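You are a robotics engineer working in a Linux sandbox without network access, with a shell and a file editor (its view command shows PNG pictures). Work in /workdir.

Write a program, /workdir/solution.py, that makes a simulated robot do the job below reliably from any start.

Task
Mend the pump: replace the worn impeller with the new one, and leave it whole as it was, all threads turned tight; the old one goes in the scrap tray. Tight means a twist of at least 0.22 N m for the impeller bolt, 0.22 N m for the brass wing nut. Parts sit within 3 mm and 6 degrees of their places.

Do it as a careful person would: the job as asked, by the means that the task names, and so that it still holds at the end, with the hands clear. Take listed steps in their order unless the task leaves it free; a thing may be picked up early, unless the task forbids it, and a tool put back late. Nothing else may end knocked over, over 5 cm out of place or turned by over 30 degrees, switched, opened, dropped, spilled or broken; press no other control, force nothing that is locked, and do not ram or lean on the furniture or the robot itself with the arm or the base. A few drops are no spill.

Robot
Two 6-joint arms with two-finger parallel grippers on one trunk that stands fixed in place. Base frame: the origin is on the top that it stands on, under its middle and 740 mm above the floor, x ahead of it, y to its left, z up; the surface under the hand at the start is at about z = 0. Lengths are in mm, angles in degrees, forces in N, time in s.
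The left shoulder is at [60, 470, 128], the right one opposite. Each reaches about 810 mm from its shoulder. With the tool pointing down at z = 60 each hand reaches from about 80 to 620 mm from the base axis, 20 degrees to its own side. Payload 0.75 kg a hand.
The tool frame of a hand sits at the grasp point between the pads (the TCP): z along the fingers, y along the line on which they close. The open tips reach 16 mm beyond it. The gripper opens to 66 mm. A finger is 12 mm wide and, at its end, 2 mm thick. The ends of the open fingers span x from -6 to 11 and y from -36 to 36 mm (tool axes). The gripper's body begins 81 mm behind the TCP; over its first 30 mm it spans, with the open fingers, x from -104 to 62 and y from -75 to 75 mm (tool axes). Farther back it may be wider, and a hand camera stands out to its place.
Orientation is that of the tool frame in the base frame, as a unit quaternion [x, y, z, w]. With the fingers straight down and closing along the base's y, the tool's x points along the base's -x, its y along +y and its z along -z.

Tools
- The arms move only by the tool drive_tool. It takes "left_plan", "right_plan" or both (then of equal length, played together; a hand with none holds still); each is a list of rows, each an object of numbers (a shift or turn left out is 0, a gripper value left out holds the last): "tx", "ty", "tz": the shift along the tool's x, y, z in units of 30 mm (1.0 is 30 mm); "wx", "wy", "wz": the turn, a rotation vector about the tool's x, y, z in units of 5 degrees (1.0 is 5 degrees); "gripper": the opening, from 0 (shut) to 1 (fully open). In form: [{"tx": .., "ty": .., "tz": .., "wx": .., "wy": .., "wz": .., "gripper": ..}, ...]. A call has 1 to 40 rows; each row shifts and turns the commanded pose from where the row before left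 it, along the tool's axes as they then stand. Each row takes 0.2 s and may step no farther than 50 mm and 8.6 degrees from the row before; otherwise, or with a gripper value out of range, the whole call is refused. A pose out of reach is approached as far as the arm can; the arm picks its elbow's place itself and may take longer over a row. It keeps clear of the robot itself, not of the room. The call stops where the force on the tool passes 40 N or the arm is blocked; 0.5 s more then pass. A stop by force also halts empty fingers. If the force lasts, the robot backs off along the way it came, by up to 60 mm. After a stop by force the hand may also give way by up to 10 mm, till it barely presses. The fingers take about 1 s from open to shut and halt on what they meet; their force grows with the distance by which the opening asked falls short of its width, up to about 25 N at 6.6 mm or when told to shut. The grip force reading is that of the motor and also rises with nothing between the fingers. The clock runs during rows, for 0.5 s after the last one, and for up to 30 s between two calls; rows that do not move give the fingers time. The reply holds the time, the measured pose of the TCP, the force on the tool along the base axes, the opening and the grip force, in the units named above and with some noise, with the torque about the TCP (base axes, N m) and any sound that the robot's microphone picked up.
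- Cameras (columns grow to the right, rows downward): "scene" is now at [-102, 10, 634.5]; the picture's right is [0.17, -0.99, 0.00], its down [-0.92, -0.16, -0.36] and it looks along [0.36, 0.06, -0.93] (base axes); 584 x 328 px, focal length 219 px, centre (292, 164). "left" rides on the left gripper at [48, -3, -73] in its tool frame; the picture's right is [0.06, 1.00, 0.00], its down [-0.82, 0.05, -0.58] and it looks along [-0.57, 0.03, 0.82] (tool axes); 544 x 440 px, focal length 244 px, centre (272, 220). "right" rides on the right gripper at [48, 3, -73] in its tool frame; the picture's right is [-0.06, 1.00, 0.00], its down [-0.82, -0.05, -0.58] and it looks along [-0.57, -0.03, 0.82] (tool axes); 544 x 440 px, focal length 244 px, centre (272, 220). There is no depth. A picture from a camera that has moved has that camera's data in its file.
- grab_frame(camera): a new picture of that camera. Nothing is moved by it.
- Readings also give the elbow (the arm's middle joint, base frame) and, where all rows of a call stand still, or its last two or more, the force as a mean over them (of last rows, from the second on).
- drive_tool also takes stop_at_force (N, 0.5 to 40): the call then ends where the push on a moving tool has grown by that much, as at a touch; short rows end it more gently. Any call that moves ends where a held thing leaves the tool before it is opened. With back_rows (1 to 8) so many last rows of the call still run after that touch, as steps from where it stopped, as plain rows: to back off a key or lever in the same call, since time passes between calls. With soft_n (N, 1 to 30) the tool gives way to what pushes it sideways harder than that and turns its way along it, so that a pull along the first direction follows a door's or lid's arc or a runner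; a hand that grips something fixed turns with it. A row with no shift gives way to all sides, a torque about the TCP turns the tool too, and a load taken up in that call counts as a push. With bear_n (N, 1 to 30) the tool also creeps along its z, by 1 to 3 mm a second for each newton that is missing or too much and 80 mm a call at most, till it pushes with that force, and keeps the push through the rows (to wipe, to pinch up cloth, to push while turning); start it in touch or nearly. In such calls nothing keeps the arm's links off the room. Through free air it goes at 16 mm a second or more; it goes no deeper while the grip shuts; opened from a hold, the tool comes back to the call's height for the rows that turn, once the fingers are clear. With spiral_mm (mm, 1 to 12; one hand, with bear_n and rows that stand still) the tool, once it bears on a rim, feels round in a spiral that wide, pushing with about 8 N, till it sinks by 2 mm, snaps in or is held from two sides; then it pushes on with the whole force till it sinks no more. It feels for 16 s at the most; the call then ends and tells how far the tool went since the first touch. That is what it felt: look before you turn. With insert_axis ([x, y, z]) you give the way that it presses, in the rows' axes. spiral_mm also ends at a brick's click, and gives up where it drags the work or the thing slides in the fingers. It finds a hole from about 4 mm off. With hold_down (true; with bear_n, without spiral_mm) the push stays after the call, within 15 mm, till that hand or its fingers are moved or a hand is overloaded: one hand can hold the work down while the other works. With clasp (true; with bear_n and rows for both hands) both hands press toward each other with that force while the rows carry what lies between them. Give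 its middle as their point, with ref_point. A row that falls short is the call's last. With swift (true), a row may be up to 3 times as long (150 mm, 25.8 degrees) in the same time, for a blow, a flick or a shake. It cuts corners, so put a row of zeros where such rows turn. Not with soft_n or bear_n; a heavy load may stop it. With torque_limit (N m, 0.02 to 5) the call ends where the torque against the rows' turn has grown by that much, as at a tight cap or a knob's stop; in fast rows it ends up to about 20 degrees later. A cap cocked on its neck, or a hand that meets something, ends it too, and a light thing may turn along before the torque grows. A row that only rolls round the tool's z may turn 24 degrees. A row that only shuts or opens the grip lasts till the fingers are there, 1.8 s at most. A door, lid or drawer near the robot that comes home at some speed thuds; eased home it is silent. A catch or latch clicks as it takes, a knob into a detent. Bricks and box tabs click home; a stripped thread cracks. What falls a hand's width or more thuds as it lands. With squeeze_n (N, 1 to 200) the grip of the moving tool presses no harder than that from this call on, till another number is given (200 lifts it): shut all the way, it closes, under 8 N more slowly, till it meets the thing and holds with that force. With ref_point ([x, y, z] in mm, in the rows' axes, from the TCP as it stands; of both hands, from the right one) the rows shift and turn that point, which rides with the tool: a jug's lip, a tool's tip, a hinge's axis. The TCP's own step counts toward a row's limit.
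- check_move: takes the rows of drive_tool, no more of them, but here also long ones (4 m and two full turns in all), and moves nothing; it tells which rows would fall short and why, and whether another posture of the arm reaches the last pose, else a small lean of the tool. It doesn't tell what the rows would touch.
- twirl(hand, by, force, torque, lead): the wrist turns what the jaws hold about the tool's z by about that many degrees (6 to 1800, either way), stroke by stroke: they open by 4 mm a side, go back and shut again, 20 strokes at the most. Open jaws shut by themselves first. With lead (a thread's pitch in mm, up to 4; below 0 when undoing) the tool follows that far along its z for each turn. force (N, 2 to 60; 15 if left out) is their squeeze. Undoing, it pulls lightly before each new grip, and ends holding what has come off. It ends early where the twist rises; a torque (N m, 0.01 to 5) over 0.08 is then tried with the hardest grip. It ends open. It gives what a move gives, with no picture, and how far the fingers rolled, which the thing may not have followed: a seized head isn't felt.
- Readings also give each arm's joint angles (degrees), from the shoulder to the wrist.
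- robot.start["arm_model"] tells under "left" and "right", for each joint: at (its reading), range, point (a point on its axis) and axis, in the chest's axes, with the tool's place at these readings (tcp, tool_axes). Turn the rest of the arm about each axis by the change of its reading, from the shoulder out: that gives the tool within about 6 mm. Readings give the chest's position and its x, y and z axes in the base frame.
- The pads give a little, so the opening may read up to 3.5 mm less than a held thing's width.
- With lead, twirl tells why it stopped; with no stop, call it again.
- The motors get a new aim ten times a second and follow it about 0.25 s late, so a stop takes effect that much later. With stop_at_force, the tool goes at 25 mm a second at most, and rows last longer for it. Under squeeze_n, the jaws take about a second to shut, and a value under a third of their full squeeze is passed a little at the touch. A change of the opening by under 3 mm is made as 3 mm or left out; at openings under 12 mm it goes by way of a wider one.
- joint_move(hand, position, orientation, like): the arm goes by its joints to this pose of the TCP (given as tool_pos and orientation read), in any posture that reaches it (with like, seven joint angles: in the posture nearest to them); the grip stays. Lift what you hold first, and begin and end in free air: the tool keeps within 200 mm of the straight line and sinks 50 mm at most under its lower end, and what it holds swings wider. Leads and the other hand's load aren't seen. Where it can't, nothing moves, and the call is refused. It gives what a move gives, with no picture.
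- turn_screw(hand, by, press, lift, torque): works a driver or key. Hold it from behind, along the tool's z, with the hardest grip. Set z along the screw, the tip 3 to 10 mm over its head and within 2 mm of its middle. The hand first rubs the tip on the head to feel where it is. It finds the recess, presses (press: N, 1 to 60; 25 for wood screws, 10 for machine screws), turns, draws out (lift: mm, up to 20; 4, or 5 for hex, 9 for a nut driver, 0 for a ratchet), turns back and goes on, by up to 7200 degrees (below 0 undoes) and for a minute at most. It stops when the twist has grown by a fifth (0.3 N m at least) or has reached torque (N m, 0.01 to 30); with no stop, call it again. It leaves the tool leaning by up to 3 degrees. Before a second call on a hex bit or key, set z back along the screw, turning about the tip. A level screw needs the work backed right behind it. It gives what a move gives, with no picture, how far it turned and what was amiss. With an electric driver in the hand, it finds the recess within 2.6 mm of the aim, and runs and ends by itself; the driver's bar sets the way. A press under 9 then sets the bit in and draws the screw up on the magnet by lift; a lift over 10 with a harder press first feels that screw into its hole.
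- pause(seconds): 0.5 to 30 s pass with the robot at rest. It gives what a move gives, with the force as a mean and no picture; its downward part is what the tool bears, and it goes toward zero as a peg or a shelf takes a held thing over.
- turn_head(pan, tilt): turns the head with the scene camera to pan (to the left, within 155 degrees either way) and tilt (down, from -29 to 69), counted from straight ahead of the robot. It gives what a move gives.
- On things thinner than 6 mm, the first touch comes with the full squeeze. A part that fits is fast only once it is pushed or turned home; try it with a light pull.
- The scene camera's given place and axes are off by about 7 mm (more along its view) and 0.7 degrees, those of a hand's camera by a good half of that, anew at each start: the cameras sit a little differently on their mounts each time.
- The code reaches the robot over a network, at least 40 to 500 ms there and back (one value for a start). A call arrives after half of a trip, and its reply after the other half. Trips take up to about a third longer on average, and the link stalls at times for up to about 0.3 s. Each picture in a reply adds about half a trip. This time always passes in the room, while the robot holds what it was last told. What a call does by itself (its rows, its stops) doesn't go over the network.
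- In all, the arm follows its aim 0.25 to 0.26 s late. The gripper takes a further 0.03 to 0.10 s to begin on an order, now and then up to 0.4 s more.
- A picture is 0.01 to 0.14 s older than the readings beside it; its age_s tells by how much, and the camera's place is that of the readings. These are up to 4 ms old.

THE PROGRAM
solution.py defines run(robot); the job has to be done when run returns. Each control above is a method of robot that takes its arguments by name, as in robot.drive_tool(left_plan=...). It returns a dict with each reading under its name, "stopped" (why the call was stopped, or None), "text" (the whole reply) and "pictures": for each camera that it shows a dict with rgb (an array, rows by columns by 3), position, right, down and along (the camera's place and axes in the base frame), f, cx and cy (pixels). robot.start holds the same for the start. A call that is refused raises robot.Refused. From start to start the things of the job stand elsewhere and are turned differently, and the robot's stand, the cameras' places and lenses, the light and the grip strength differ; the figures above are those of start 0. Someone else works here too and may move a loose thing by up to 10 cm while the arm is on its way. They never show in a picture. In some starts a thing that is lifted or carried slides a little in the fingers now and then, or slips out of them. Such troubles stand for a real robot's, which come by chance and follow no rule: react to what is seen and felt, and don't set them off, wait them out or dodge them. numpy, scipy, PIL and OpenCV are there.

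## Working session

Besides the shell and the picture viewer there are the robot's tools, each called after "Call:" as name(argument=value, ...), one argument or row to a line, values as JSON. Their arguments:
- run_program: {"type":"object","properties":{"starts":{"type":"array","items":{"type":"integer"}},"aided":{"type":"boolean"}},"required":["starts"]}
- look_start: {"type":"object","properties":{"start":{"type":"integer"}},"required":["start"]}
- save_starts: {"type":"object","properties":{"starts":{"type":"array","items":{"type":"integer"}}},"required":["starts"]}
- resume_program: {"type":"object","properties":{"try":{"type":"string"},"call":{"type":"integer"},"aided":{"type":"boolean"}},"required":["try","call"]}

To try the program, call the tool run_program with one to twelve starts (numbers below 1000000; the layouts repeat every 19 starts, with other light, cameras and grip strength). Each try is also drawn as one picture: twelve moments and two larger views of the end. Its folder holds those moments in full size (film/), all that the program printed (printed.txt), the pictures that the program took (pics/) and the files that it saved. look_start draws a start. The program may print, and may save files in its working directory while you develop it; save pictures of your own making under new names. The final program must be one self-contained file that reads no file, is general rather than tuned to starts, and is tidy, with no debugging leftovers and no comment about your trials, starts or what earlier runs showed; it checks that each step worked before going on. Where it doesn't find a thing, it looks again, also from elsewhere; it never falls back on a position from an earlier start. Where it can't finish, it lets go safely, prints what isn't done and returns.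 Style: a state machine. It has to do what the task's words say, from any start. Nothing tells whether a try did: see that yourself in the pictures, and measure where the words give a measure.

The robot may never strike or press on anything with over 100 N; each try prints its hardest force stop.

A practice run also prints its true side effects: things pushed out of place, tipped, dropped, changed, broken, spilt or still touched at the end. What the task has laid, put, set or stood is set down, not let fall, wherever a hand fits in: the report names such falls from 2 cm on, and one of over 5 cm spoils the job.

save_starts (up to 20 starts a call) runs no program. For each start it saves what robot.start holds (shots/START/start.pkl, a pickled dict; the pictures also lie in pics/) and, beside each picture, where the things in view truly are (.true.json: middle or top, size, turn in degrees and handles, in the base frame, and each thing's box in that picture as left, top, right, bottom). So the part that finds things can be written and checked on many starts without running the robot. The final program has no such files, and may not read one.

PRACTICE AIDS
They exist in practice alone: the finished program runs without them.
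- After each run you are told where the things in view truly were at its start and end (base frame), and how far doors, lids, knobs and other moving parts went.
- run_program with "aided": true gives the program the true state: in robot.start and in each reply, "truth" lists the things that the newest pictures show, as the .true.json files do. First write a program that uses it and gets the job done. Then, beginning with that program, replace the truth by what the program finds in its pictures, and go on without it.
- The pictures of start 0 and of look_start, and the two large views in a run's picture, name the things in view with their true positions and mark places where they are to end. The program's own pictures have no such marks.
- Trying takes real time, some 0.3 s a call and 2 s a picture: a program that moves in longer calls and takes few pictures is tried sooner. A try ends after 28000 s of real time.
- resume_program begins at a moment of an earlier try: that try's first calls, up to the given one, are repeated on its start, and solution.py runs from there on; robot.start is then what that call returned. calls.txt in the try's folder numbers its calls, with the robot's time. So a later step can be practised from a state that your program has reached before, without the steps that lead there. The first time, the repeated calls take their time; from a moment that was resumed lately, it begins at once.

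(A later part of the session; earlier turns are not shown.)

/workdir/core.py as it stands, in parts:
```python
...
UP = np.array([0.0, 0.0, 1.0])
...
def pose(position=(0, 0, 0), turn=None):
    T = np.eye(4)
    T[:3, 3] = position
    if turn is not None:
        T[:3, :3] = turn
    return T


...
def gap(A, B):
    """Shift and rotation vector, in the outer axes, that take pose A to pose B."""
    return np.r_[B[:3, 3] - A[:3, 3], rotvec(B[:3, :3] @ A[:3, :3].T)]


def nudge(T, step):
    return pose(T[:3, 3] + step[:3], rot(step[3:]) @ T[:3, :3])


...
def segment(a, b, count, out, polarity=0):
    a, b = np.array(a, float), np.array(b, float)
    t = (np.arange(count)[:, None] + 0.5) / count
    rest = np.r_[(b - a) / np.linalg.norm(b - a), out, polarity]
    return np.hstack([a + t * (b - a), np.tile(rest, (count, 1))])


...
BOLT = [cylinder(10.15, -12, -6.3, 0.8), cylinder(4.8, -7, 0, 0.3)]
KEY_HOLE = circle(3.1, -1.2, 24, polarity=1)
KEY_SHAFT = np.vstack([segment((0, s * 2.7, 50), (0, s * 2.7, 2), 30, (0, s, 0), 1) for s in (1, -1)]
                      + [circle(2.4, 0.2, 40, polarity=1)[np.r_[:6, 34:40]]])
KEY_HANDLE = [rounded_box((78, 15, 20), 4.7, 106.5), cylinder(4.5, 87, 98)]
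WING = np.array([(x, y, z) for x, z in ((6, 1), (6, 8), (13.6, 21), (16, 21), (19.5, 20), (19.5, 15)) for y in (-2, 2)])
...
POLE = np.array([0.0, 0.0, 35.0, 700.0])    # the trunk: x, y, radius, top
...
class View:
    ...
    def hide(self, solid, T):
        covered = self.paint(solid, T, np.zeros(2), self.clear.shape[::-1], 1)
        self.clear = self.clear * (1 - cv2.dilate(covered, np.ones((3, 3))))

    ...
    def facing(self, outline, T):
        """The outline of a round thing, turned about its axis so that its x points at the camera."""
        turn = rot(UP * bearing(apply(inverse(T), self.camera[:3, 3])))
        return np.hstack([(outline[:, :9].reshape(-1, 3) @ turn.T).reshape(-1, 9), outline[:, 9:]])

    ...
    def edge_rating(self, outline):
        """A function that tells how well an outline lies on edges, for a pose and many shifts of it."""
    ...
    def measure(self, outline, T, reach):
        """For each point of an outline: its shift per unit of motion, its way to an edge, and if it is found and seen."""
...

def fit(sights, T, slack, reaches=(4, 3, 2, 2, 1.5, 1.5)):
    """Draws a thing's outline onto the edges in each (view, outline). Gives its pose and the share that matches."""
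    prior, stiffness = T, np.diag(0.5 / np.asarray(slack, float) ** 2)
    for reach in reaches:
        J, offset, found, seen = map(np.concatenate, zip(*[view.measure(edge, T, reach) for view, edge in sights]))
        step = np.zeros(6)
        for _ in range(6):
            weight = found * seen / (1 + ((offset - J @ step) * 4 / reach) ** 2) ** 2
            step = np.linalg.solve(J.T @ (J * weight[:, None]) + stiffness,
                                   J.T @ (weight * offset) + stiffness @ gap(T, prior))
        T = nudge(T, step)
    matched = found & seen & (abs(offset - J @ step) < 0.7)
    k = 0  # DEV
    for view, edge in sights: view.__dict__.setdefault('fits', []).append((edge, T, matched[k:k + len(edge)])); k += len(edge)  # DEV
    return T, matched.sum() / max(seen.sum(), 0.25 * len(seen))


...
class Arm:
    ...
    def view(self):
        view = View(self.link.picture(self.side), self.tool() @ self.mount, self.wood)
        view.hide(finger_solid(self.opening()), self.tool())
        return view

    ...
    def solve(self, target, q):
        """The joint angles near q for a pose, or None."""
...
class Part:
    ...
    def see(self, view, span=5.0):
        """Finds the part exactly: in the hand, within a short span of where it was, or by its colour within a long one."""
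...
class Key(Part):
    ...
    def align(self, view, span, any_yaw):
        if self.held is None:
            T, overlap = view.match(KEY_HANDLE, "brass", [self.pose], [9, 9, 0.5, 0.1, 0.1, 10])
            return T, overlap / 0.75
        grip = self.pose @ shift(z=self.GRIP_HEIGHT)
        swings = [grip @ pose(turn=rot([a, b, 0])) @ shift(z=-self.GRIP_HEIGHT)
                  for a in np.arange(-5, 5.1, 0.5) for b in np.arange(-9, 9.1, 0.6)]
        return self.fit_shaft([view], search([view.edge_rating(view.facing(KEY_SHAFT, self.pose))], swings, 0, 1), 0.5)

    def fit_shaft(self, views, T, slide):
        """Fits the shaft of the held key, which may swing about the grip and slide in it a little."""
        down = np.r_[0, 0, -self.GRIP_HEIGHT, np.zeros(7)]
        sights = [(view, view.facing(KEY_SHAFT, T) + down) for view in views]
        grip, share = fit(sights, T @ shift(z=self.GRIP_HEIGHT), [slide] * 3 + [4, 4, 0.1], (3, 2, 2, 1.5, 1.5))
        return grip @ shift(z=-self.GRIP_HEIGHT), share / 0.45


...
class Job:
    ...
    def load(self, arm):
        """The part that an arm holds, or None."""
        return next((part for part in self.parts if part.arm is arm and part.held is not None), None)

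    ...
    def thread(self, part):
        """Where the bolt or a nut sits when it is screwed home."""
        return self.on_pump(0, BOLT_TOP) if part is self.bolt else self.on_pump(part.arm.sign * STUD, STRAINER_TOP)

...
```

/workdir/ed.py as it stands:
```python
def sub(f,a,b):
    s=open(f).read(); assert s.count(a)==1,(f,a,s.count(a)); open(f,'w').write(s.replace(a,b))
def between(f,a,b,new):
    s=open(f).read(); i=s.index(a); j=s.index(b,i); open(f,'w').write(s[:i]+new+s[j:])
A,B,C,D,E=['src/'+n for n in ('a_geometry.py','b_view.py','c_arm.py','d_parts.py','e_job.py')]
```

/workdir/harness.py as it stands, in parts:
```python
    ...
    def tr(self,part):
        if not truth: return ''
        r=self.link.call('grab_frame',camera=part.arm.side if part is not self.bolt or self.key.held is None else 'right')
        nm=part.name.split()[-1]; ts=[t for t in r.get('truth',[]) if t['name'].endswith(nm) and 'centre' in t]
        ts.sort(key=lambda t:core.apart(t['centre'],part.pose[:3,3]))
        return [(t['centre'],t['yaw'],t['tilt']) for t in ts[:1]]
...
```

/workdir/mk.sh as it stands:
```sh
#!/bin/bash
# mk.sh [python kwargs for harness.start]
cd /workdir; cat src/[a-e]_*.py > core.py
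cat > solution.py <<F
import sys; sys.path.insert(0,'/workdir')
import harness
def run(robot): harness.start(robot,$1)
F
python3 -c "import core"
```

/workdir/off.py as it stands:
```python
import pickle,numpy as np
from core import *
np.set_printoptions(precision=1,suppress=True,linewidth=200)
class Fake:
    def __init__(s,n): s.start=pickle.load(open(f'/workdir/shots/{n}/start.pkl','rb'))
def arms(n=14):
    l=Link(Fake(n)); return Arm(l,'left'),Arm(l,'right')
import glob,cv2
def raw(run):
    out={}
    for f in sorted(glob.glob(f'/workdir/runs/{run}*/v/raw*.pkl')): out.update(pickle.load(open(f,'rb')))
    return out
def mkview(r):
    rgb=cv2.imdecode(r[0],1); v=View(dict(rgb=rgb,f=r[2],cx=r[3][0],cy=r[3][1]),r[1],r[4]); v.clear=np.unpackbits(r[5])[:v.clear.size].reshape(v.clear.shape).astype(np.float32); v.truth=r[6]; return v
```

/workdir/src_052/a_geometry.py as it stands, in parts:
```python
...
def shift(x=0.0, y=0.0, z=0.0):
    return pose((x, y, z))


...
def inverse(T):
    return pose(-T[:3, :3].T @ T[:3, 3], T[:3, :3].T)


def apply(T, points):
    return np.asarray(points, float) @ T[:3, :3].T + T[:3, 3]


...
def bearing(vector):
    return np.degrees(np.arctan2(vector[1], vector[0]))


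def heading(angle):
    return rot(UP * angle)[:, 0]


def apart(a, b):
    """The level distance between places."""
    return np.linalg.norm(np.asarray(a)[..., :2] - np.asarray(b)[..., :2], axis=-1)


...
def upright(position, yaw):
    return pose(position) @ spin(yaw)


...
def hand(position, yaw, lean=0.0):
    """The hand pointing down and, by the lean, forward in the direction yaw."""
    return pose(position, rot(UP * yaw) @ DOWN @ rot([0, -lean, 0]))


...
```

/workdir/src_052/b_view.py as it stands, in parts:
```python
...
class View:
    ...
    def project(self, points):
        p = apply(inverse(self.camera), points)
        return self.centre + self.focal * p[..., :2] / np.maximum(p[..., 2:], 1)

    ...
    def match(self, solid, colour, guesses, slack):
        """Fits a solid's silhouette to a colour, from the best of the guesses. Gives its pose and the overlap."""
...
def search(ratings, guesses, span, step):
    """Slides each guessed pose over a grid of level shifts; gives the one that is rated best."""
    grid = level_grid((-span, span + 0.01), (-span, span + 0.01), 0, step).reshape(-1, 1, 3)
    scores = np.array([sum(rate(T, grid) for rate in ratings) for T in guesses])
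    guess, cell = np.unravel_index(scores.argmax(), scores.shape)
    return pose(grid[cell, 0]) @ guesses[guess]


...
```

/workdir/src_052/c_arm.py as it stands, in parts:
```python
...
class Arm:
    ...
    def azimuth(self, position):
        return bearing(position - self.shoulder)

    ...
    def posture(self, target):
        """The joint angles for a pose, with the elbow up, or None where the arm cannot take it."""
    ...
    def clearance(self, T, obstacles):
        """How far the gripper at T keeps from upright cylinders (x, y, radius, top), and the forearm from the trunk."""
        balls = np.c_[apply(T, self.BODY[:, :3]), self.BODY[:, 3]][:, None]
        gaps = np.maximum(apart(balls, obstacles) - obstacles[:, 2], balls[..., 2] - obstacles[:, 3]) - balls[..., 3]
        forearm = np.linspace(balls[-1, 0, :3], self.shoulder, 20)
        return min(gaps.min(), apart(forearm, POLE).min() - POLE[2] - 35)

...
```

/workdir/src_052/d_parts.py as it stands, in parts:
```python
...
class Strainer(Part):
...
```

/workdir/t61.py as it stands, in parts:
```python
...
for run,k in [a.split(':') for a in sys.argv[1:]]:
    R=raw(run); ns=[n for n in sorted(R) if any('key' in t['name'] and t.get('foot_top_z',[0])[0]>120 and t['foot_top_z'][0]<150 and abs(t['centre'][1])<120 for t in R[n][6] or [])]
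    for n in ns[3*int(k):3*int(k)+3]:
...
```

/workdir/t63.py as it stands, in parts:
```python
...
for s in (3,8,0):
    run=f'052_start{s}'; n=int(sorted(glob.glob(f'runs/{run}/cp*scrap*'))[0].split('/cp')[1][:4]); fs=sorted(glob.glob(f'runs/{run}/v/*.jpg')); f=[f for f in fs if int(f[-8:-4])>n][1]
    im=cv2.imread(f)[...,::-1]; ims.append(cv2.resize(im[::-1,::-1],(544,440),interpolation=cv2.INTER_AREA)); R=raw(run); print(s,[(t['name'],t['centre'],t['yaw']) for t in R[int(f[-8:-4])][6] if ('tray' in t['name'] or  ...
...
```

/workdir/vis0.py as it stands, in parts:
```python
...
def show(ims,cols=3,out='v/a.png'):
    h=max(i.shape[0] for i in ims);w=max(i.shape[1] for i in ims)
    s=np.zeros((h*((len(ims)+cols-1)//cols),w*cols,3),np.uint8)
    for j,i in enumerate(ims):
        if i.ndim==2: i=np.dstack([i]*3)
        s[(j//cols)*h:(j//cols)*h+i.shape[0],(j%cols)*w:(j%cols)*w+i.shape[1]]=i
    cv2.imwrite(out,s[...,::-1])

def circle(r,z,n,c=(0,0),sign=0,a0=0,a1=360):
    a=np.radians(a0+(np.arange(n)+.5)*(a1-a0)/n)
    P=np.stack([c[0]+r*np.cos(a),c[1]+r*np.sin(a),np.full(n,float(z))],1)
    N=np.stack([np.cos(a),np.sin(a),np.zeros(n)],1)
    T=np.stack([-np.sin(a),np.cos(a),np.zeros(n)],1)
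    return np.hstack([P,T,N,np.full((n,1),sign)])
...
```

```bash
cd /workdir; head -3 runs/053_start3/log.txt; cut -c1-150 runs/053_start3/log.txt | awk '{$5=$6=$7="";print}' | cut -c1-130
```

```text
22 150 0 True right hand would fall short: row 3 (row 3: the arm would meet the robot's body; short by 33.0 mm and 0.0 degrees; no clear posture reaches the last pose from here; it does with the tool turned by [-28.0, 10.0, 0.0] degrees about the base axes)
22 150 30 True right hand would fall short: row 3 (row 3: the arm would meet the robot's body; short by 54.0 mm and 0.0 degrees; no clear posture reaches the last pose from here; it does with the tool turned by [-30.0, -5.0, 0.0] degrees about the base axes)
22 150 60 True right hand would fall short: row 3 (row 3: the arm would meet the robot's body; short by 62.0 mm and 0.0 degrees; no clear posture reaches the last pose from here)
22 150 0 True    fall short: row 3 (row 3: the arm would meet the robot's body; short by 33.0 mm and 0.0 degrees; no clear posture
22 150 30 True    fall short: row 3 (row 3: the arm would meet the robot's body; short by 54.0 mm and 0.0 degrees; no clear postur
22 150 60 True    fall short: row 3 (row 3: the arm would meet the robot's body; short by 62.0 mm and 0.0 degrees; no clear postur
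22 150 90 True    fall short: row 3 (row 3: the arm would meet the robot's body; short by 67.0 mm and 0.0 degrees; no clear postur
22 150 -60 True    fall short: row 3 (row 3: the arm would meet the robot's body; short by 67.0 mm and 0.0 degrees; no clear postu
22 180 0 True    fall short: row 3 (row 3: the arm would meet the robot's body; short by 21.0 mm and 0.0 degrees; no clear posture
22 180 30 True    fall short: row 3 (row 3: the arm would meet the robot's body; short by 19.0 mm and 0.0 degrees; no clear postur
22 180 60 True    fall short: row 3 (row 3: the arm would meet the robot's body; short by 8.0 mm and 0.0 degrees; no clear posture
22 180 90 True    in reach
22 180 -60 True    fall short: row 3 (row 3: the arm would meet the robot's body; short by 6.0 mm and 0.0 degrees; no clear postur
22 200 0 True    in reach
22 200 30 True    in reach
22 200 60 True    in reach
22 200 90 True    in reach
22 200 -60 True    in reach
22 220 0 True    in reach
22 220 30 True    in reach
22 220 60 True    in reach
22 220 90 True    in reach
22 220 -60 True    in reach
22 250 0 True    in reach
22 250 30 True    in reach
22 250 60 True    in reach
22 250 90 True    in reach
22 250 -60 True    in reach
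0 150 0 True    in reach
0 150 30 True    fall short: row 3 (row 3: the arm would meet the robot's body; short by 32.0 mm and 0.0 degrees; no clear posture
0 150 60 True    fall short: row 3 (row 3: the arm would meet the robot's body; short by 53.0 mm and 0.0 degrees; no clear posture
0 150 90 True    fall short: row 3 (row 3: the arm would meet the robot's body; short by 63.0 mm and 0.0 degrees; no clear posture
0 150 -60 True    fall short: row 3 (row 3: the arm would meet the robot's body; short by 60.0 mm and 0.0 degrees; no clear postur
0 180 0 True    in reach
0 180 30 True    in reach
0 180 60 True    in reach
0 180 90 True    in reach
0 180 -60 True    in reach
0 200 0 True    in reach
0 200 30 True    in reach
0 200 60 True    in reach
0 200 90 True    in reach
0 200 -60 True    in reach
0 220 0 True    in reach
0 220 30 True    in reach
0 220 60 True    in reach
0 220 90 True    in reach
0 220 -60 True    in reach
0 250 0 True    in reach
0 250 30 True    in reach
0 250 60 True    in reach
0 250 90 True    in reach
0 250 -60 True    in reach
```

```bash
cd /workdir; cat > t66.py <<'E'
from off import *
import re
L,arm=arms(3); O=np.array([(*arm.shoulder[:2],*s) for s in ((110,20),(65,180))],float)
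for l in open('runs/053_start3/log.txt'):
    t=l.split(); lean,r,d=map(float,t[:3]); m=re.search(r'short by ([\d.]+)',l)
    if r>220: continue
    T=hand(arm.shoulder*[1,1,0]+r*heading(70)+UP*14,70+d,lean)
    balls=np.c_[apply(T,arm.BODY[:,:3]),arm.BODY[:,3]][:,None]
    g=np.maximum(apart(balls,O)-O[:,2],balls[...,2]-O[:,3])-balls[...,3]
    print(int(lean),int(r),int(d),m and m.group(1),g.min(0).round(),g.argmin(0),end=' | ' if d!=-60 else '\n')
E
python3 t66.py
```

```text
22 150 0 33.0 [ 21. -31.] [ 7 12] | 22 150 30 54.0 [  5. -22.] [ 7 12] | 22 150 60 62.0 [ -3. -13.] [7 4] | 22 150 90 67.0 [-3.  4.] [7 4] | 22 150 -60 67.0 [ -3. -13.] [8 0]
22 180 0 21.0 [ 27. -10.] [ 9 12] | 22 180 30 19.0 [22.  6.] [ 5 12] | 22 180 60 8.0 [22. 17.] [5 4] | 22 180 90 None [22. 32.] [5 4] | 22 180 -60 6.0 [22. 17.] [6 0]
22 200 0 None [27. 10.] [ 9 12] | 22 200 30 None [27. 25.] [ 9 12] | 22 200 60 None [24. 37.] [5 4] | 22 200 90 None [29. 52.] [5 4] | 22 200 -60 None [24. 37.] [6 0]
22 220 0 None [27. 30.] [ 9 12] | 22 220 30 None [27. 45.] [ 9 12] | 22 220 60 None [44. 57.] [5 4] | 22 220 90 None [49. 71.] [5 4] | 22 220 -60 None [44. 57.] [6 0]
0 150 0 None [26.  6.] [5 9] | 0 150 30 32.0 [11. 17.] [7 9] | 0 150 60 53.0 [-1. 10.] [7 4] | 0 150 90 63.0 [-1. -3.] [7 4] | 0 150 -60 60.0 [-1. 10.] [8 0]
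0 180 0 None [54. 36.] [9 9] | 0 180 30 None [33. 46.] [5 9] | 0 180 60 None [26. 39.] [5 4] | 0 180 90 None [25. 27.] [7 4] | 0 180 -60 None [26. 39.] [6 0]
0 200 0 None [54. 56.] [9 9] | 0 200 30 None [53. 66.] [5 9] | 0 200 60 None [35. 59.] [5 4] | 0 200 90 None [28. 47.] [5 4] | 0 200 -60 None [35. 59.] [6 0]
0 220 0 None [54. 76.] [9 9] | 0 220 30 None [54. 86.] [9 9] | 0 220 60 None [55. 78.] [5 4] | 0 220 90 None [48. 67.] [5 4] | 0 220 -60 None [55. 78.] [6 0]
```

```bash
cd /workdir; cat > sl.py <<'E'
import sys,re,glob
for f in sorted(glob.glob(f'runs/{sys.argv[1]}*/log.txt')):
    L=[re.sub(' +',' ',l.strip()).replace('[',' ').replace(']',' ') for l in open(f)]; st='';o=[]
    for i,l in enumerate(L):
        if l.startswith('=='): st=l.split()[1]; first=True
        if l.startswith('see'):
            m=re.match(r'see ([a-z ]+?) +([-\d.]+) +([-\d.]+) +([-\d.]+) .* d +([-\d.]+) +([-\d.]+) +([-\d.]+)',l); nm=m.group(1); z=float(m.group(4))
            if (st=='park_nut' and z>15) or (st=='park_strainer' and z>50) or (st=='scrap_worn_impeller' and z>40) or (st=='seat_new_impeller' and z>120) or (st=='start_bolt' and 'bolt' in nm) or (st=='seat_strainer' and z>160) or (st=='start_nut' and z>160): o.append(f"{nm.split()[-1][:4]}({float(m.group(5)):.0f},{float(m.group(6)):.0f},{float(m.group(7)):.1f})")
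    print(f.split('/')[1][4:],' '.join(o))
E
python3 sl.py 052; python3 sl.py 051
```

```text
start0 nut(1,1,1.0) nut(-2,-1,1.5) stra(-0,0,0.1) impe(-0,1,-0.2) impe(-0,0,0.1) bolt(1,1,-1.7) stra(0,0,-0.0) nut(1,1,-1.9)
start1 nut(1,1,2.4) nut(-1,-1,2.0) stra(-0,-0,-0.1) impe(-0,-0,-0.1) impe(0,0,-0.0) bolt(2,2,-0.9)
start11 nut(1,0,1.9) nut(-1,0,1.2) stra(0,0,-3.0)
start12 nut(0,1,2.0) nut(-1,-0,1.0) stra(-0,0,0.1) impe(-0,-0,0.1) impe(5,-5,-3.2) impe(5,-5,-3.2)
start13 nut(0,1,1.7) nut(-2,-0,0.6) stra(-0,0,-0.0)
start15 nut(1,0,1.6) nut(-1,0,2.3) stra(-0,0,0.1)
start16 nut(-0,1,1.2) nut(-1,-0,1.8) stra(-0,0,0.1)
start2 nut(1,1,1.8) nut(-2,0,2.2) stra(-3,6,-7.8) stra(-2,7,-8.9)
start3 nut(0,1,0.7) nut(-2,0,2.6) stra(-0,0,0.3) impe(-0,0,-0.1) impe(-0,-0,0.5) bolt(-1,-1,-1.4) stra(-0,0,0.1) nut(0,2,-1.9) nut(-0,1,-2.2)
start4 nut(-0,1,1.7) nut(-1,-1,0.4) stra(-0,0,0.1)
start8 nut(0,1,1.0) nut(-1,-0,2.1) stra(-0,0,0.2) impe(-0,1,-3.8)
start9 nut(1,1,0.9) nut(0,-2,1.0) stra(-0,0,0.2) impe(1,1,-3.3) impe(0,0,0.7) bolt(-0,-1,-1.9) stra(-0,-0,0.1) nut(1,1,-1.7)
start0 nut(1,1,1.9) nut(-2,-0,2.1) stra(-0,0,-0.0)
start1 nut(1,0,2.0) nut(-1,-0,1.9) stra(-0,0,-0.1)
start13 nut(1,-0,1.5) nut(-2,0,2.6)
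start15 nut(1,-1,2.2) nut(-1,1,2.5)
start16 nut(-0,2,-0.3) nut(-1,-0,2.0) stra(-0,0,0.1)
start8 nut(0,1,1.6) nut(-1,0,2.1) stra(-0,0,0.3)
```

```bash
cd /workdir; for r in 052_start3 052_start9 052_start0 052_start1 049_start14 050_start14; do [ -f runs/$r/log.txt ] && grep -E "^== (screw_bolt|tighten_nut|take_key|start_nut)|screw |tight " runs/$r/log.txt | awk '/^==/{if(l)print r, s, l, "|", t; s=$2; l=""; t=""} /screw /{l=$2} /tight /{t=$2" left "$4} END{if(l)print r, s, l, "|", t}' r=$r; done; python3 -c "
from off import *
print(arms(3)[0].limits)"; ls runs | tail -22 | tr '\n' ' '
```

```text
052_start3 screw_bolt 2 | -0.26 left 6.78
052_start3 tighten_nut 1 | -0.74 left 114.49
052_start3 tighten_nut 1 | -0.7 left 131.99
052_start9 screw_bolt 2 | 
052_start9 tighten_nut 1 | -0.67 left 159.23
052_start0 screw_bolt 1 | -0.26 left 181.58
052_start1 screw_bolt -1 | -0.19 left 170.96
049_start14  12 | -0.53 left 140.43
050_start14  12 | -1.61 left 98.54
[[-175.  175.]
 [-104.   70.]
 [   2.  178.]
 [-175.  175.]
 [-105.  126.]
 [-175.  175.]]
048_start14 049_start14 050_start14 051_start0 051_start1 051_start13 051_start15 051_start16 051_start8 052_start0 052_start1 052_start11 052_start12 052_start13 052_start15 052_start16 052_start2 052_start3 052_start4 052_start8 052_start9 053_start3 
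```

```bash
cd /workdir; cat > t67.py <<'E'
from off import *
L,arm=arms(3); held=inverse(hand(UP*106.5,0,30))
for p in ((190,100),(140,100),(190,50),(190,0)):
    top=np.r_[p,131.]; az=arm.azimuth(top); print(p,az.round())
    for d in range(-44,57,12):
        T=upright(top+UP*20,az+d)@inverse(held); q=arm.posture(T)
        print('  ',d,round(az+d),q if q is None else q.round(),round(arm.clearance(T,POLE[None])),round(np.linalg.norm(apply(T,[0,0,-200])-arm.shoulder)))
E
python3 t67.py; python3 -c "
from off import *
print(arms(3)[1].points)"
```

```text
(190, 100) 77.0
   -44 33 [ 85.  40.  28. -23.  92.  47.] 31 599
   -32 45 [ 83.  33.  40. -18.  82.  37.] 38 587
   -20 57 [ 81.  30.  46. -12.  76.  24.] 52 577
   -8 69 [79. 28. 50. -5. 73. 10.] 70 572
   4 81 [76. 28. 50.  3. 73. -5.] 75 572
   16 93 [ 74.  29.  48.  10.  75. -19.] 78 575
   28 105 [ 72.  32.  43.  16.  80. -33.] 87 583
   40 117 [ 70.  37.  33.  21.  88. -44.] 98 595
   52 129 None 113 609
(140, 100) 82.0
   -44 38 [ 90.  36.  36. -23.  89.  48.] -13 592
   -32 50 [ 88.  30.  45. -18.  80.  37.] -6 579
   -20 62 [ 86.  27.  51. -12.  75.  24.] 9 570
   -8 74 [84. 25. 54. -5. 71. 10.] 28 565
   4 86 [81. 25. 54.  3. 71. -5.] 33 564
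   16 98 [ 79.  26.  52.  10.  73. -20.] 35 568
   28 110 [ 77.  29.  48.  16.  78. -33.] 43 575
   40 122 [ 75.  34.  40.  22.  86. -45.] 55 587
   52 134 [ 73.  42.  25.  26.  97. -54.] 70 602
(190, 50) 76.0
   -44 32 [ 84.  23.  57. -24.  81.  52.] 20 558
   -32 44 [ 83.  20.  63. -19.  74.  40.] 35 546
   -20 56 [ 80.  17.  66. -13.  69.  26.] 53 537
   -8 68 [78. 16. 69. -5. 66. 11.] 57 532
   4 80 [75. 16. 69.  3. 66. -5.] 60 531
   16 92 [ 72.  17.  67.  10.  68. -21.] 69 535
   28 104 [ 70.  19.  64.  17.  72. -36.] 81 542
   40 116 [ 68.  22.  59.  22.  79. -48.] 96 554
   52 128 [ 67.  26.  52.  26.  87. -60.] 112 568
(190, 0) 75.0
   -44 31 [ 84.  12.  73. -24.  77.  55.] 31 519
   -32 43 [ 82.   9.  78. -20.  70.  42.] 50 507
   -20 55 [ 79.   7.  81. -13.  65.  28.] 51 498
   -8 67 [77.  6. 82. -6. 62. 11.] 55 493
   4 79 [73.  6. 83.  3. 62. -6.] 64 492
   16 91 [ 71.   6.  81.  11.  64. -22.] 76 496
   28 103 [ 68.   8.  79.  18.  68. -38.] 91 503
   40 115 [ 66.  11.  75.  23.  74. -51.] 107 514
   52 127 [ 64.  15.  70.  27.  81. -63.] 123 528
[[  60.  -469.9   80. ]
 [  60.  -469.9  128. ]
 [ 124.4 -359.3  405.8]
 [ 218.  -198.6  479.5]
 [ 264.8 -118.3  516.4]
 [ 264.  -119.1  411.7]]
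```

```bash
cd /workdir; export OMP_NUM_THREADS=1; cat > t68.py <<'E'
from off import *
from vis0 import show
ims=[]
for run in ('052_start0','052_start3','052_start9'):
    R=raw(run); n0=int(sorted(glob.glob(f'runs/{run}/cp*start_nut*'))[0].split('/cp')[1][:4])
    n=max(k for k in R if k<=n0); v=mkview(R[n]); t=[t for t in v.truth if 'strainer' in t['name']][0]; print(n,t['centre'],t['yaw'])
    s=Strainer('s',None,upright([*t['centre'][:2],142],90)); T=s.see(v,12); print(T[:3,3],bearing(T[:3,0]))
    for x in (62,-62):
        P=T@shift(x); c=v.project(P[:3,3]+UP*6).round().astype(int); h=26
        if c.min()<h or c[1]>440-h: continue
        im=cv2.resize(v.rgb[c[1]-h:c[1]+h,c[0]-h:c[0]+h],None,fx=7,fy=7,interpolation=cv2.INTER_CUBIC).copy(); raw_=im.copy()
        for o,col in ((circle(4,0,30),(255,0,0)),(circle(4,9,30),(0,255,0)),(circle(3,12,30),(0,255,255))):
            for u in (v.project(apply(P,o[:,:3]))-c+h)*7: cv2.circle(im,tuple(u.astype(int)),1,col,-1)
        ims+=[raw_[::-1,::-1],im[::-1,::-1]]
show(ims,4)
E
python3 t68.py
```

```text
1055 [140.0, 100.0, 134.0] -89.0
[135.38  98.32 142.24] 90.92259516170898
1063 [190.0, 50.0, 134.0] -90.0
[187.68  46.99 141.69] 89.79700848832198
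1189 [191.0, 50.0, 134.0] -90.0
[193.97  51.85 144.46] 89.73303354080184
```

View /workdir/v/a.png

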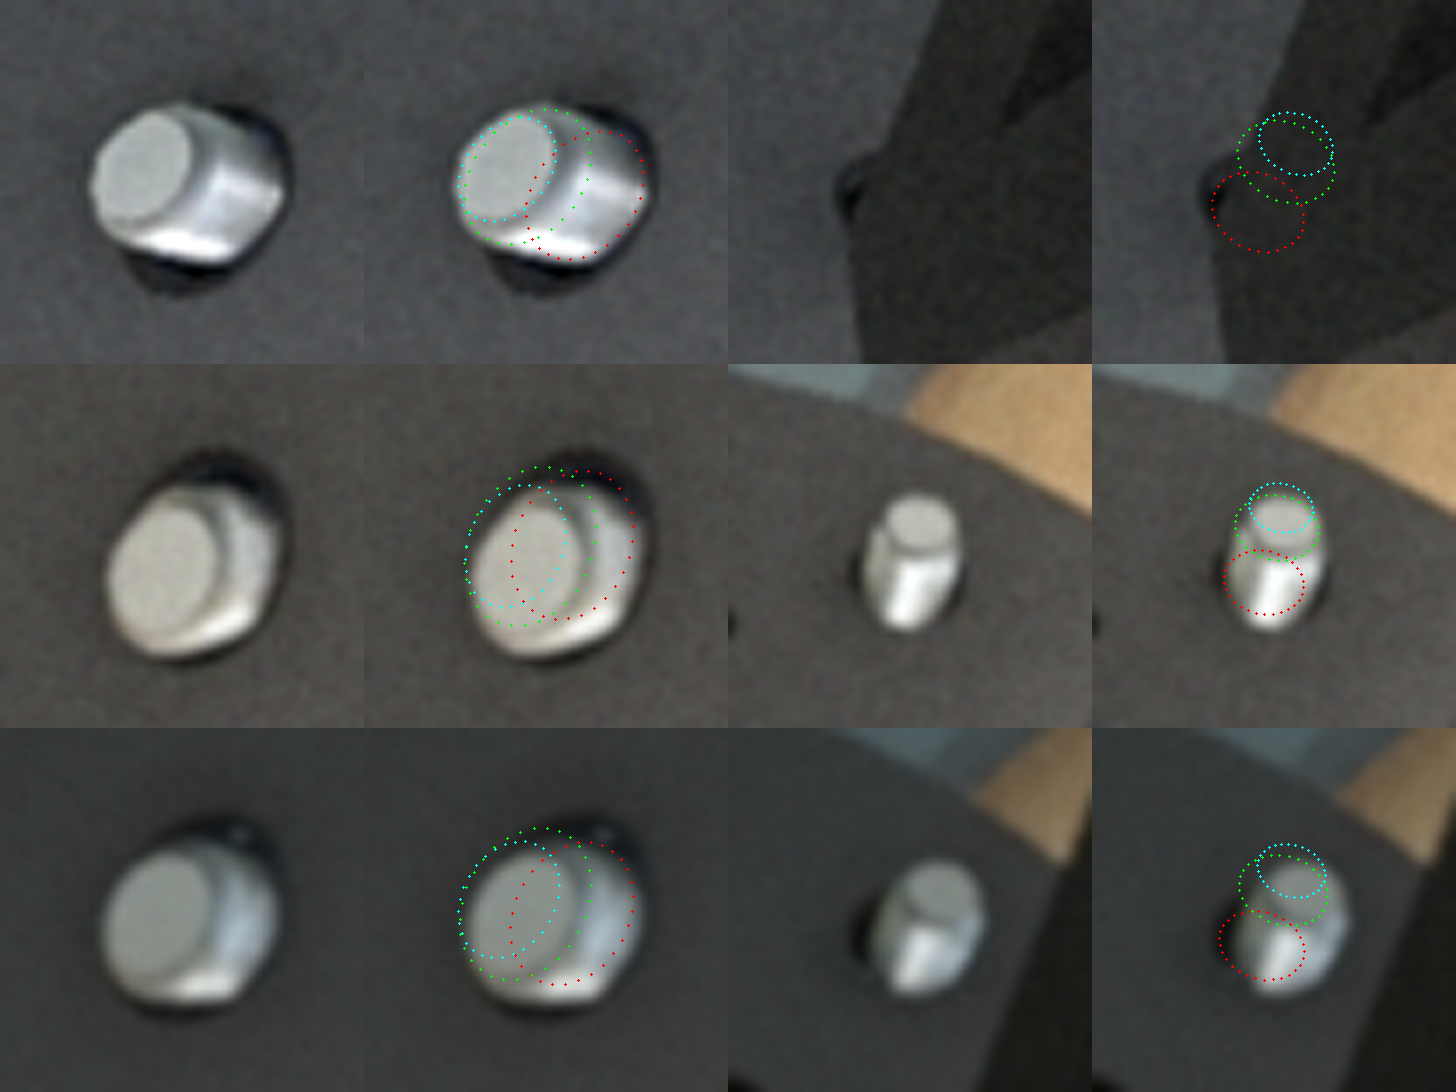

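```bash
cd /workdir; export OMP_NUM_THREADS=1; cat > e1.py <<'E'
from ed import *
sub(A,'''KEY_HANDLE = [''','''STUD_END = np.vstack([segment((0, s * 4.1, 0.5), (0, s * 4.1, 8), 8, (0, s, 0), -1) for s in (1, -1)]
                     + [circle(4.1, 0, 24, polarity=-1)[np.r_[:5, 19:24]], circle(3.2, 12, 24, polarity=-1)[8:16]])
KEY_HANDLE = [''')
between(B,'def fit(sights','    matched = found','''def fit(sights, T, slack, reaches=(4, 3, 2, 2, 1.5, 1.5), bloom=0.001):
    """Draws a thing's outline onto the edges in each (view, outline). Gives its pose and the share that matches.

    Blur may make the thing look thinner or thicker by about `bloom` pixels."""
    prior, stiffness, step = T, np.diag(0.5 / np.r_[slack, bloom] ** 2), np.zeros(7)
    for reach in reaches:
        J, offset, found, seen = map(np.concatenate, zip(*[view.measure(edge, T, reach) for view, edge in sights]))
        J, step[:6] = np.c_[J, np.ones(len(J))], 0
        for _ in range(6):
            weight = found * seen / (1 + ((offset - J @ step) * 4 / reach) ** 2) ** 2
            step = np.linalg.solve(J.T @ (J * weight[:, None]) + stiffness,
                                   J.T @ (weight * offset) + stiffness @ np.r_[gap(T, prior), 0])
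        T = nudge(T, step[:6])
    fit.bloom = step[6]  # DEV
''')
sub(D,'''[slide] * 3 + [4, 4, 0.1], (3, 2, 2, 1.5, 1.5))''','''[slide] * 3 + [4, 4, 0.1], (3, 3, 2, 2, 2), 1)''')
sub(D,'''        grip = self.pose @ shift(z=self.GRIP_HEIGHT)
''','''        view.hide(KEY_HANDLE, self.pose)
        grip = self.pose @ shift(z=self.GRIP_HEIGHT)
''')
sub(A,'''[segment((0, s * 2.7, 50), (0, s * 2.7, 2), 30, (0, s, 0), 1) for s in (1, -1)]
                      + [circle(2.4, 0.2, 40, polarity=1)[np.r_[:6, 34:40]]])''','''[segment((0, s * 2.5, 50), (0, s * 2.5, 2), 30, (0, s, 0), 1) for s in (1, -1)]
                      + [circle(2.3, 0.2, 40, polarity=1)[np.r_[:6, 34:40]]])''')
E
python3 e1.py; ./mk.sh ""; cat > t69.py <<'E'
from off import *
from vis0 import show
import core,re
# redo the sightings offline
for s in (0,1,3,4,8,9,11,12,13,15,16):
    run=f'052_start{s}'; R=raw(run); ns=[n for n in sorted(R) if any('key' in t['name'] and 120<t.get('foot_top_z',[0])[0]<150 and abs(t['centre'][1])<120 for t in R[n][6] or [])]
    L=[l for l in open(f'runs/{run}/log.txt') if 'sight' in l]
    job=pickle.load(open(glob.glob(f'runs/{run}/cp*loosen*')[0],'rb'))[0]; top=job.thread(job.bolt)[:3,3]
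    for k,l in enumerate(L):
        vs=[mkview(R[n]) for n in ns[3*k:3*k+3]]
        if len(vs)<3: continue
        old=np.array(re.search(r'\[(.*?)\]',l).group(1).split(),float); tr=[t for t in vs[0].truth if 'key' in t['name']][0]; b=[t for t in vs[0].truth if 'bolt' in t['name']]
        for v in vs: v.hide(BOLT,pose(top))
        felt=pose(top+[0,0,10.]); ratings=[v.edge_rating(v.facing(KEY_SHAFT,felt)) for v in vs]
        seen=search(ratings,[shift(z=z)@felt for z in np.arange(-8,6.1,.5)],8,.5)
        seen,share=job.key.fit_shaft(vs,seen,3); e=[]
        for sub in ([0,1],[1,2],[0,2]): e.append((job.key.fit_shaft([vs[i] for i in sub],seen,3)[0]-seen)[:2,3])
        print(s,'old',old,'new',seen[:3,3]-top,round(share,2),'bloom',round(fit.bloom,2),'true z',tr['foot_top_z'][0]-(b[0]['foot_top_z'][1] if b else 131),'pairs',np.linalg.norm(e,axis=1).round(1))
E
python3 t69.py
```

```text
0 old [-0.54  0.85  6.61] new [-0.32  1.46  6.67] 2.0 bloom -0.42 true z 5.0 pairs [0.1 0.2 0. ]
0 old [-1.53  1.76  4.22] new [-1.51  1.39  4.48] 1.78 bloom -0.37 true z 1.0 pairs [0.4 0.6 0.3]
1 old [-1.36  1.66  9.83] new [ 0.69  8.94 18.12] 0.58 bloom 0.11 true z 8.0 pairs [2.9 0.8 1.2]
1 old [-2.44  2.23 10.51] new [-6.   -6.98  4.65] 0.62 bloom -0.41 true z 7.0 pairs [0.2 1.  1.1]
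3 old [-4.45  4.25  6.85] new [-3.96  2.91  5.69] 1.65 bloom -0.83 true z 2.0 pairs [0.2 1.2 0.1]
3 old [-2.32  1.82 10.86] new [-2.76  1.29  9.8 ] 1.93 bloom -0.73 true z 7.0 pairs [0.4 0.3 0.1]
4 old [2.91 0.54 4.25] new [2.7  0.23 3.85] 1.75 bloom -0.29 true z 2.0 pairs [0.7 0.8 0.1]
8 old [0.71 0.5  8.63] new [ 0.71 -0.48  7.73] 2.16 bloom -0.42 true z 5.0 pairs [0.2 0.2 0.1]
9 old [0.85 1.89 9.72] new [1.38 0.37 8.23] 1.88 bloom -0.95 true z 7.0 pairs [0.7 0.7 0.1]
9 old [2.84 2.13 4.95] new [3.27 0.77 3.52] 1.81 bloom -0.91 true z 3.0 pairs [1.  0.8 0.2]
9 old [-0.93  3.46  5.84] new [-0.37  2.03  7.39] 1.69 bloom -0.89 true z 4.0 pairs [0.5 0.5 0. ]
9 old [-0.53  1.83  9.02] new [0.24 0.66 7.69] 1.91 bloom -0.69 true z 5.0 pairs [0.3 0.5 0.2]
9 old [-1.78  2.89  8.16] new [-1.22  1.71  6.94] 2.05 bloom -0.71 true z 5.0 pairs [0.3 0.4 0.1]
11 old [-1.52 -1.02  8.71] new [-2.4   0.04  9.04] 2.04 bloom -0.61 true z 7.0 pairs [0.9 1.1 0.2]
11 old [-3.74 -1.45 10.27] new [-3.24 -0.99  9.98] 2.12 bloom -0.63 true z 9.0 pairs [0.3 0.4 0. ]
12 old [0.2  1.71 8.67] new [0.85 0.58 7.53] 1.81 bloom -0.55 true z 5.0 pairs [0.8 0.9 0.1]
13 old [ 1.    3.17 12.03] new [ 1.41  2.06 10.99] 1.79 bloom -0.61 true z 8.0 pairs [0.7 1.1 0.1]
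13 old [-0.35  2.17 11.13] new [0.25 1.07 9.98] 1.88 bloom -0.65 true z 7.0 pairs [0.9 0.9 0.2]
15 old [0.71 2.44 7.46] new [1.16 1.52 6.62] 2.02 bloom -0.42 true z 6.0 pairs [0.5 0.6 0.1]
15 old [0.68 3.05 4.57] new [0.86 2.21 7.26] 1.64 bloom -0.41 true z 5.0 pairs [0.7 0.7 0. ]
16 old [0.27 0.81 4.48] new [-0.03  2.41  7.98] 1.87 bloom -0.66 true z 7.0 pairs [0.5 0.5 0.1]
16 old [1.75 3.4  2.55] new [2.03 2.07 9.96] 1.77 bloom -0.61 true z 1.0 pairs [0.4 0.5 0.1]
```

```bash
cd /workdir; for s in 0 1 2 3 4 8 9 11 12 13 15 16; do echo -n "$s: "; grep -E "^== (undo_|screw_b|tighten_n)|  undo |  screw " runs/052_start$s/log.txt | awk '/^==/{if(n)printf "%s %.2f..%.2f (%d) | ",s,lo,hi,n; s=substr($2,1,6); n=0; lo=9; hi=-9; next} {v=$3; if(v<-0.3)next; n++; if(v<lo)lo=v; if(v>hi)hi=v} END{if(n)printf "%s %.2f..%.2f (%d)",s,lo,hi,n; print ""}'; done; grep -A14 "== screw_bolt" runs/052_start9/log.txt | grep -v glide | head -3;  grep -B8 "== take_key call 962" runs/052_start9/log.txt | sed 's/  */ /g' | cut -c1-120
```

```text
0: undo_n 0.03..0.17 (13) | undo_n -0.00..0.07 (13) | undo_b -0.02..0.10 (13) | screw_ -0.26..0.11 (12) | 
1: undo_n -0.00..0.11 (13) | undo_n -0.01..0.07 (13) | undo_b -0.04..0.11 (13) | screw_ -0.19..0.05 (14)
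2: undo_n -0.00..0.10 (13) | undo_n 0.01..0.09 (13)
3: undo_n 0.01..0.12 (13) | undo_n -0.04..0.11 (13) | undo_b -0.03..0.08 (13) | screw_ -0.26..-0.01 (11) | tighte -0.12..-0.04 (11) | tighte -0.11..-0.01 (11)
4: undo_n 0.04..0.13 (13) | undo_n 0.02..0.10 (13)
8: undo_n 0.01..0.13 (13) | undo_n 0.02..0.08 (13) | undo_b -0.02..0.09 (13)
9: undo_n -0.01..0.09 (13) | undo_n 0.02..0.09 (13) | undo_b -0.00..0.11 (13) | screw_ -0.18..0.02 (11) | tighte -0.12..-0.00 (11)
11: undo_n -0.03..0.13 (13) | undo_n -0.00..0.08 (13)
12: undo_n 0.03..0.13 (13) | undo_n -0.01..0.09 (13) | undo_b 0.01..0.08 (13)
13: undo_n 0.01..0.13 (13) | undo_n -0.00..0.09 (13)
15: undo_n 0.03..0.13 (13) | undo_n 0.03..0.11 (13)
16: undo_n 0.01..0.09 (13) | undo_n -0.03..0.09 (13)
== screw_bolt call 904 t 1105.5
  screw 12 0.02 18.5 [ 0.28 -0.29  0.49] 
  screw 11 -0.03 18.5 [ 0.33 -0.04  0.62] 
 screw 8 -0.01 18.2 [ 0.1 -0.43 3.67] 
 screw 7 -0.03 18.2 [ 0.42 -0.14 4.27] 
 glide 6 4.1 4.1 [[-0.3, -0.3, 0.8, 0.8, 0.8], [-0.1, -0.0, 0.1, 0.1, 0.1], [1.4, 1.4, 1.5, 1.4, 0.3]]
 screw 6 -0.04 18.5 [0.83 0.34 2.59] 
 screw 5 -0.06 18.5 [ 0.52 -0.08 2.58] 
 screw 4 -0.07 18.5 [0.52 0.03 2.68] 
 screw 3 -0.05 18.5 [ 0.54 -0.07 2.59] 
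 screw 2 -0.18 18.5 [0.62 0.02 3. ] 
== take_key call 962 t 1214.5
```

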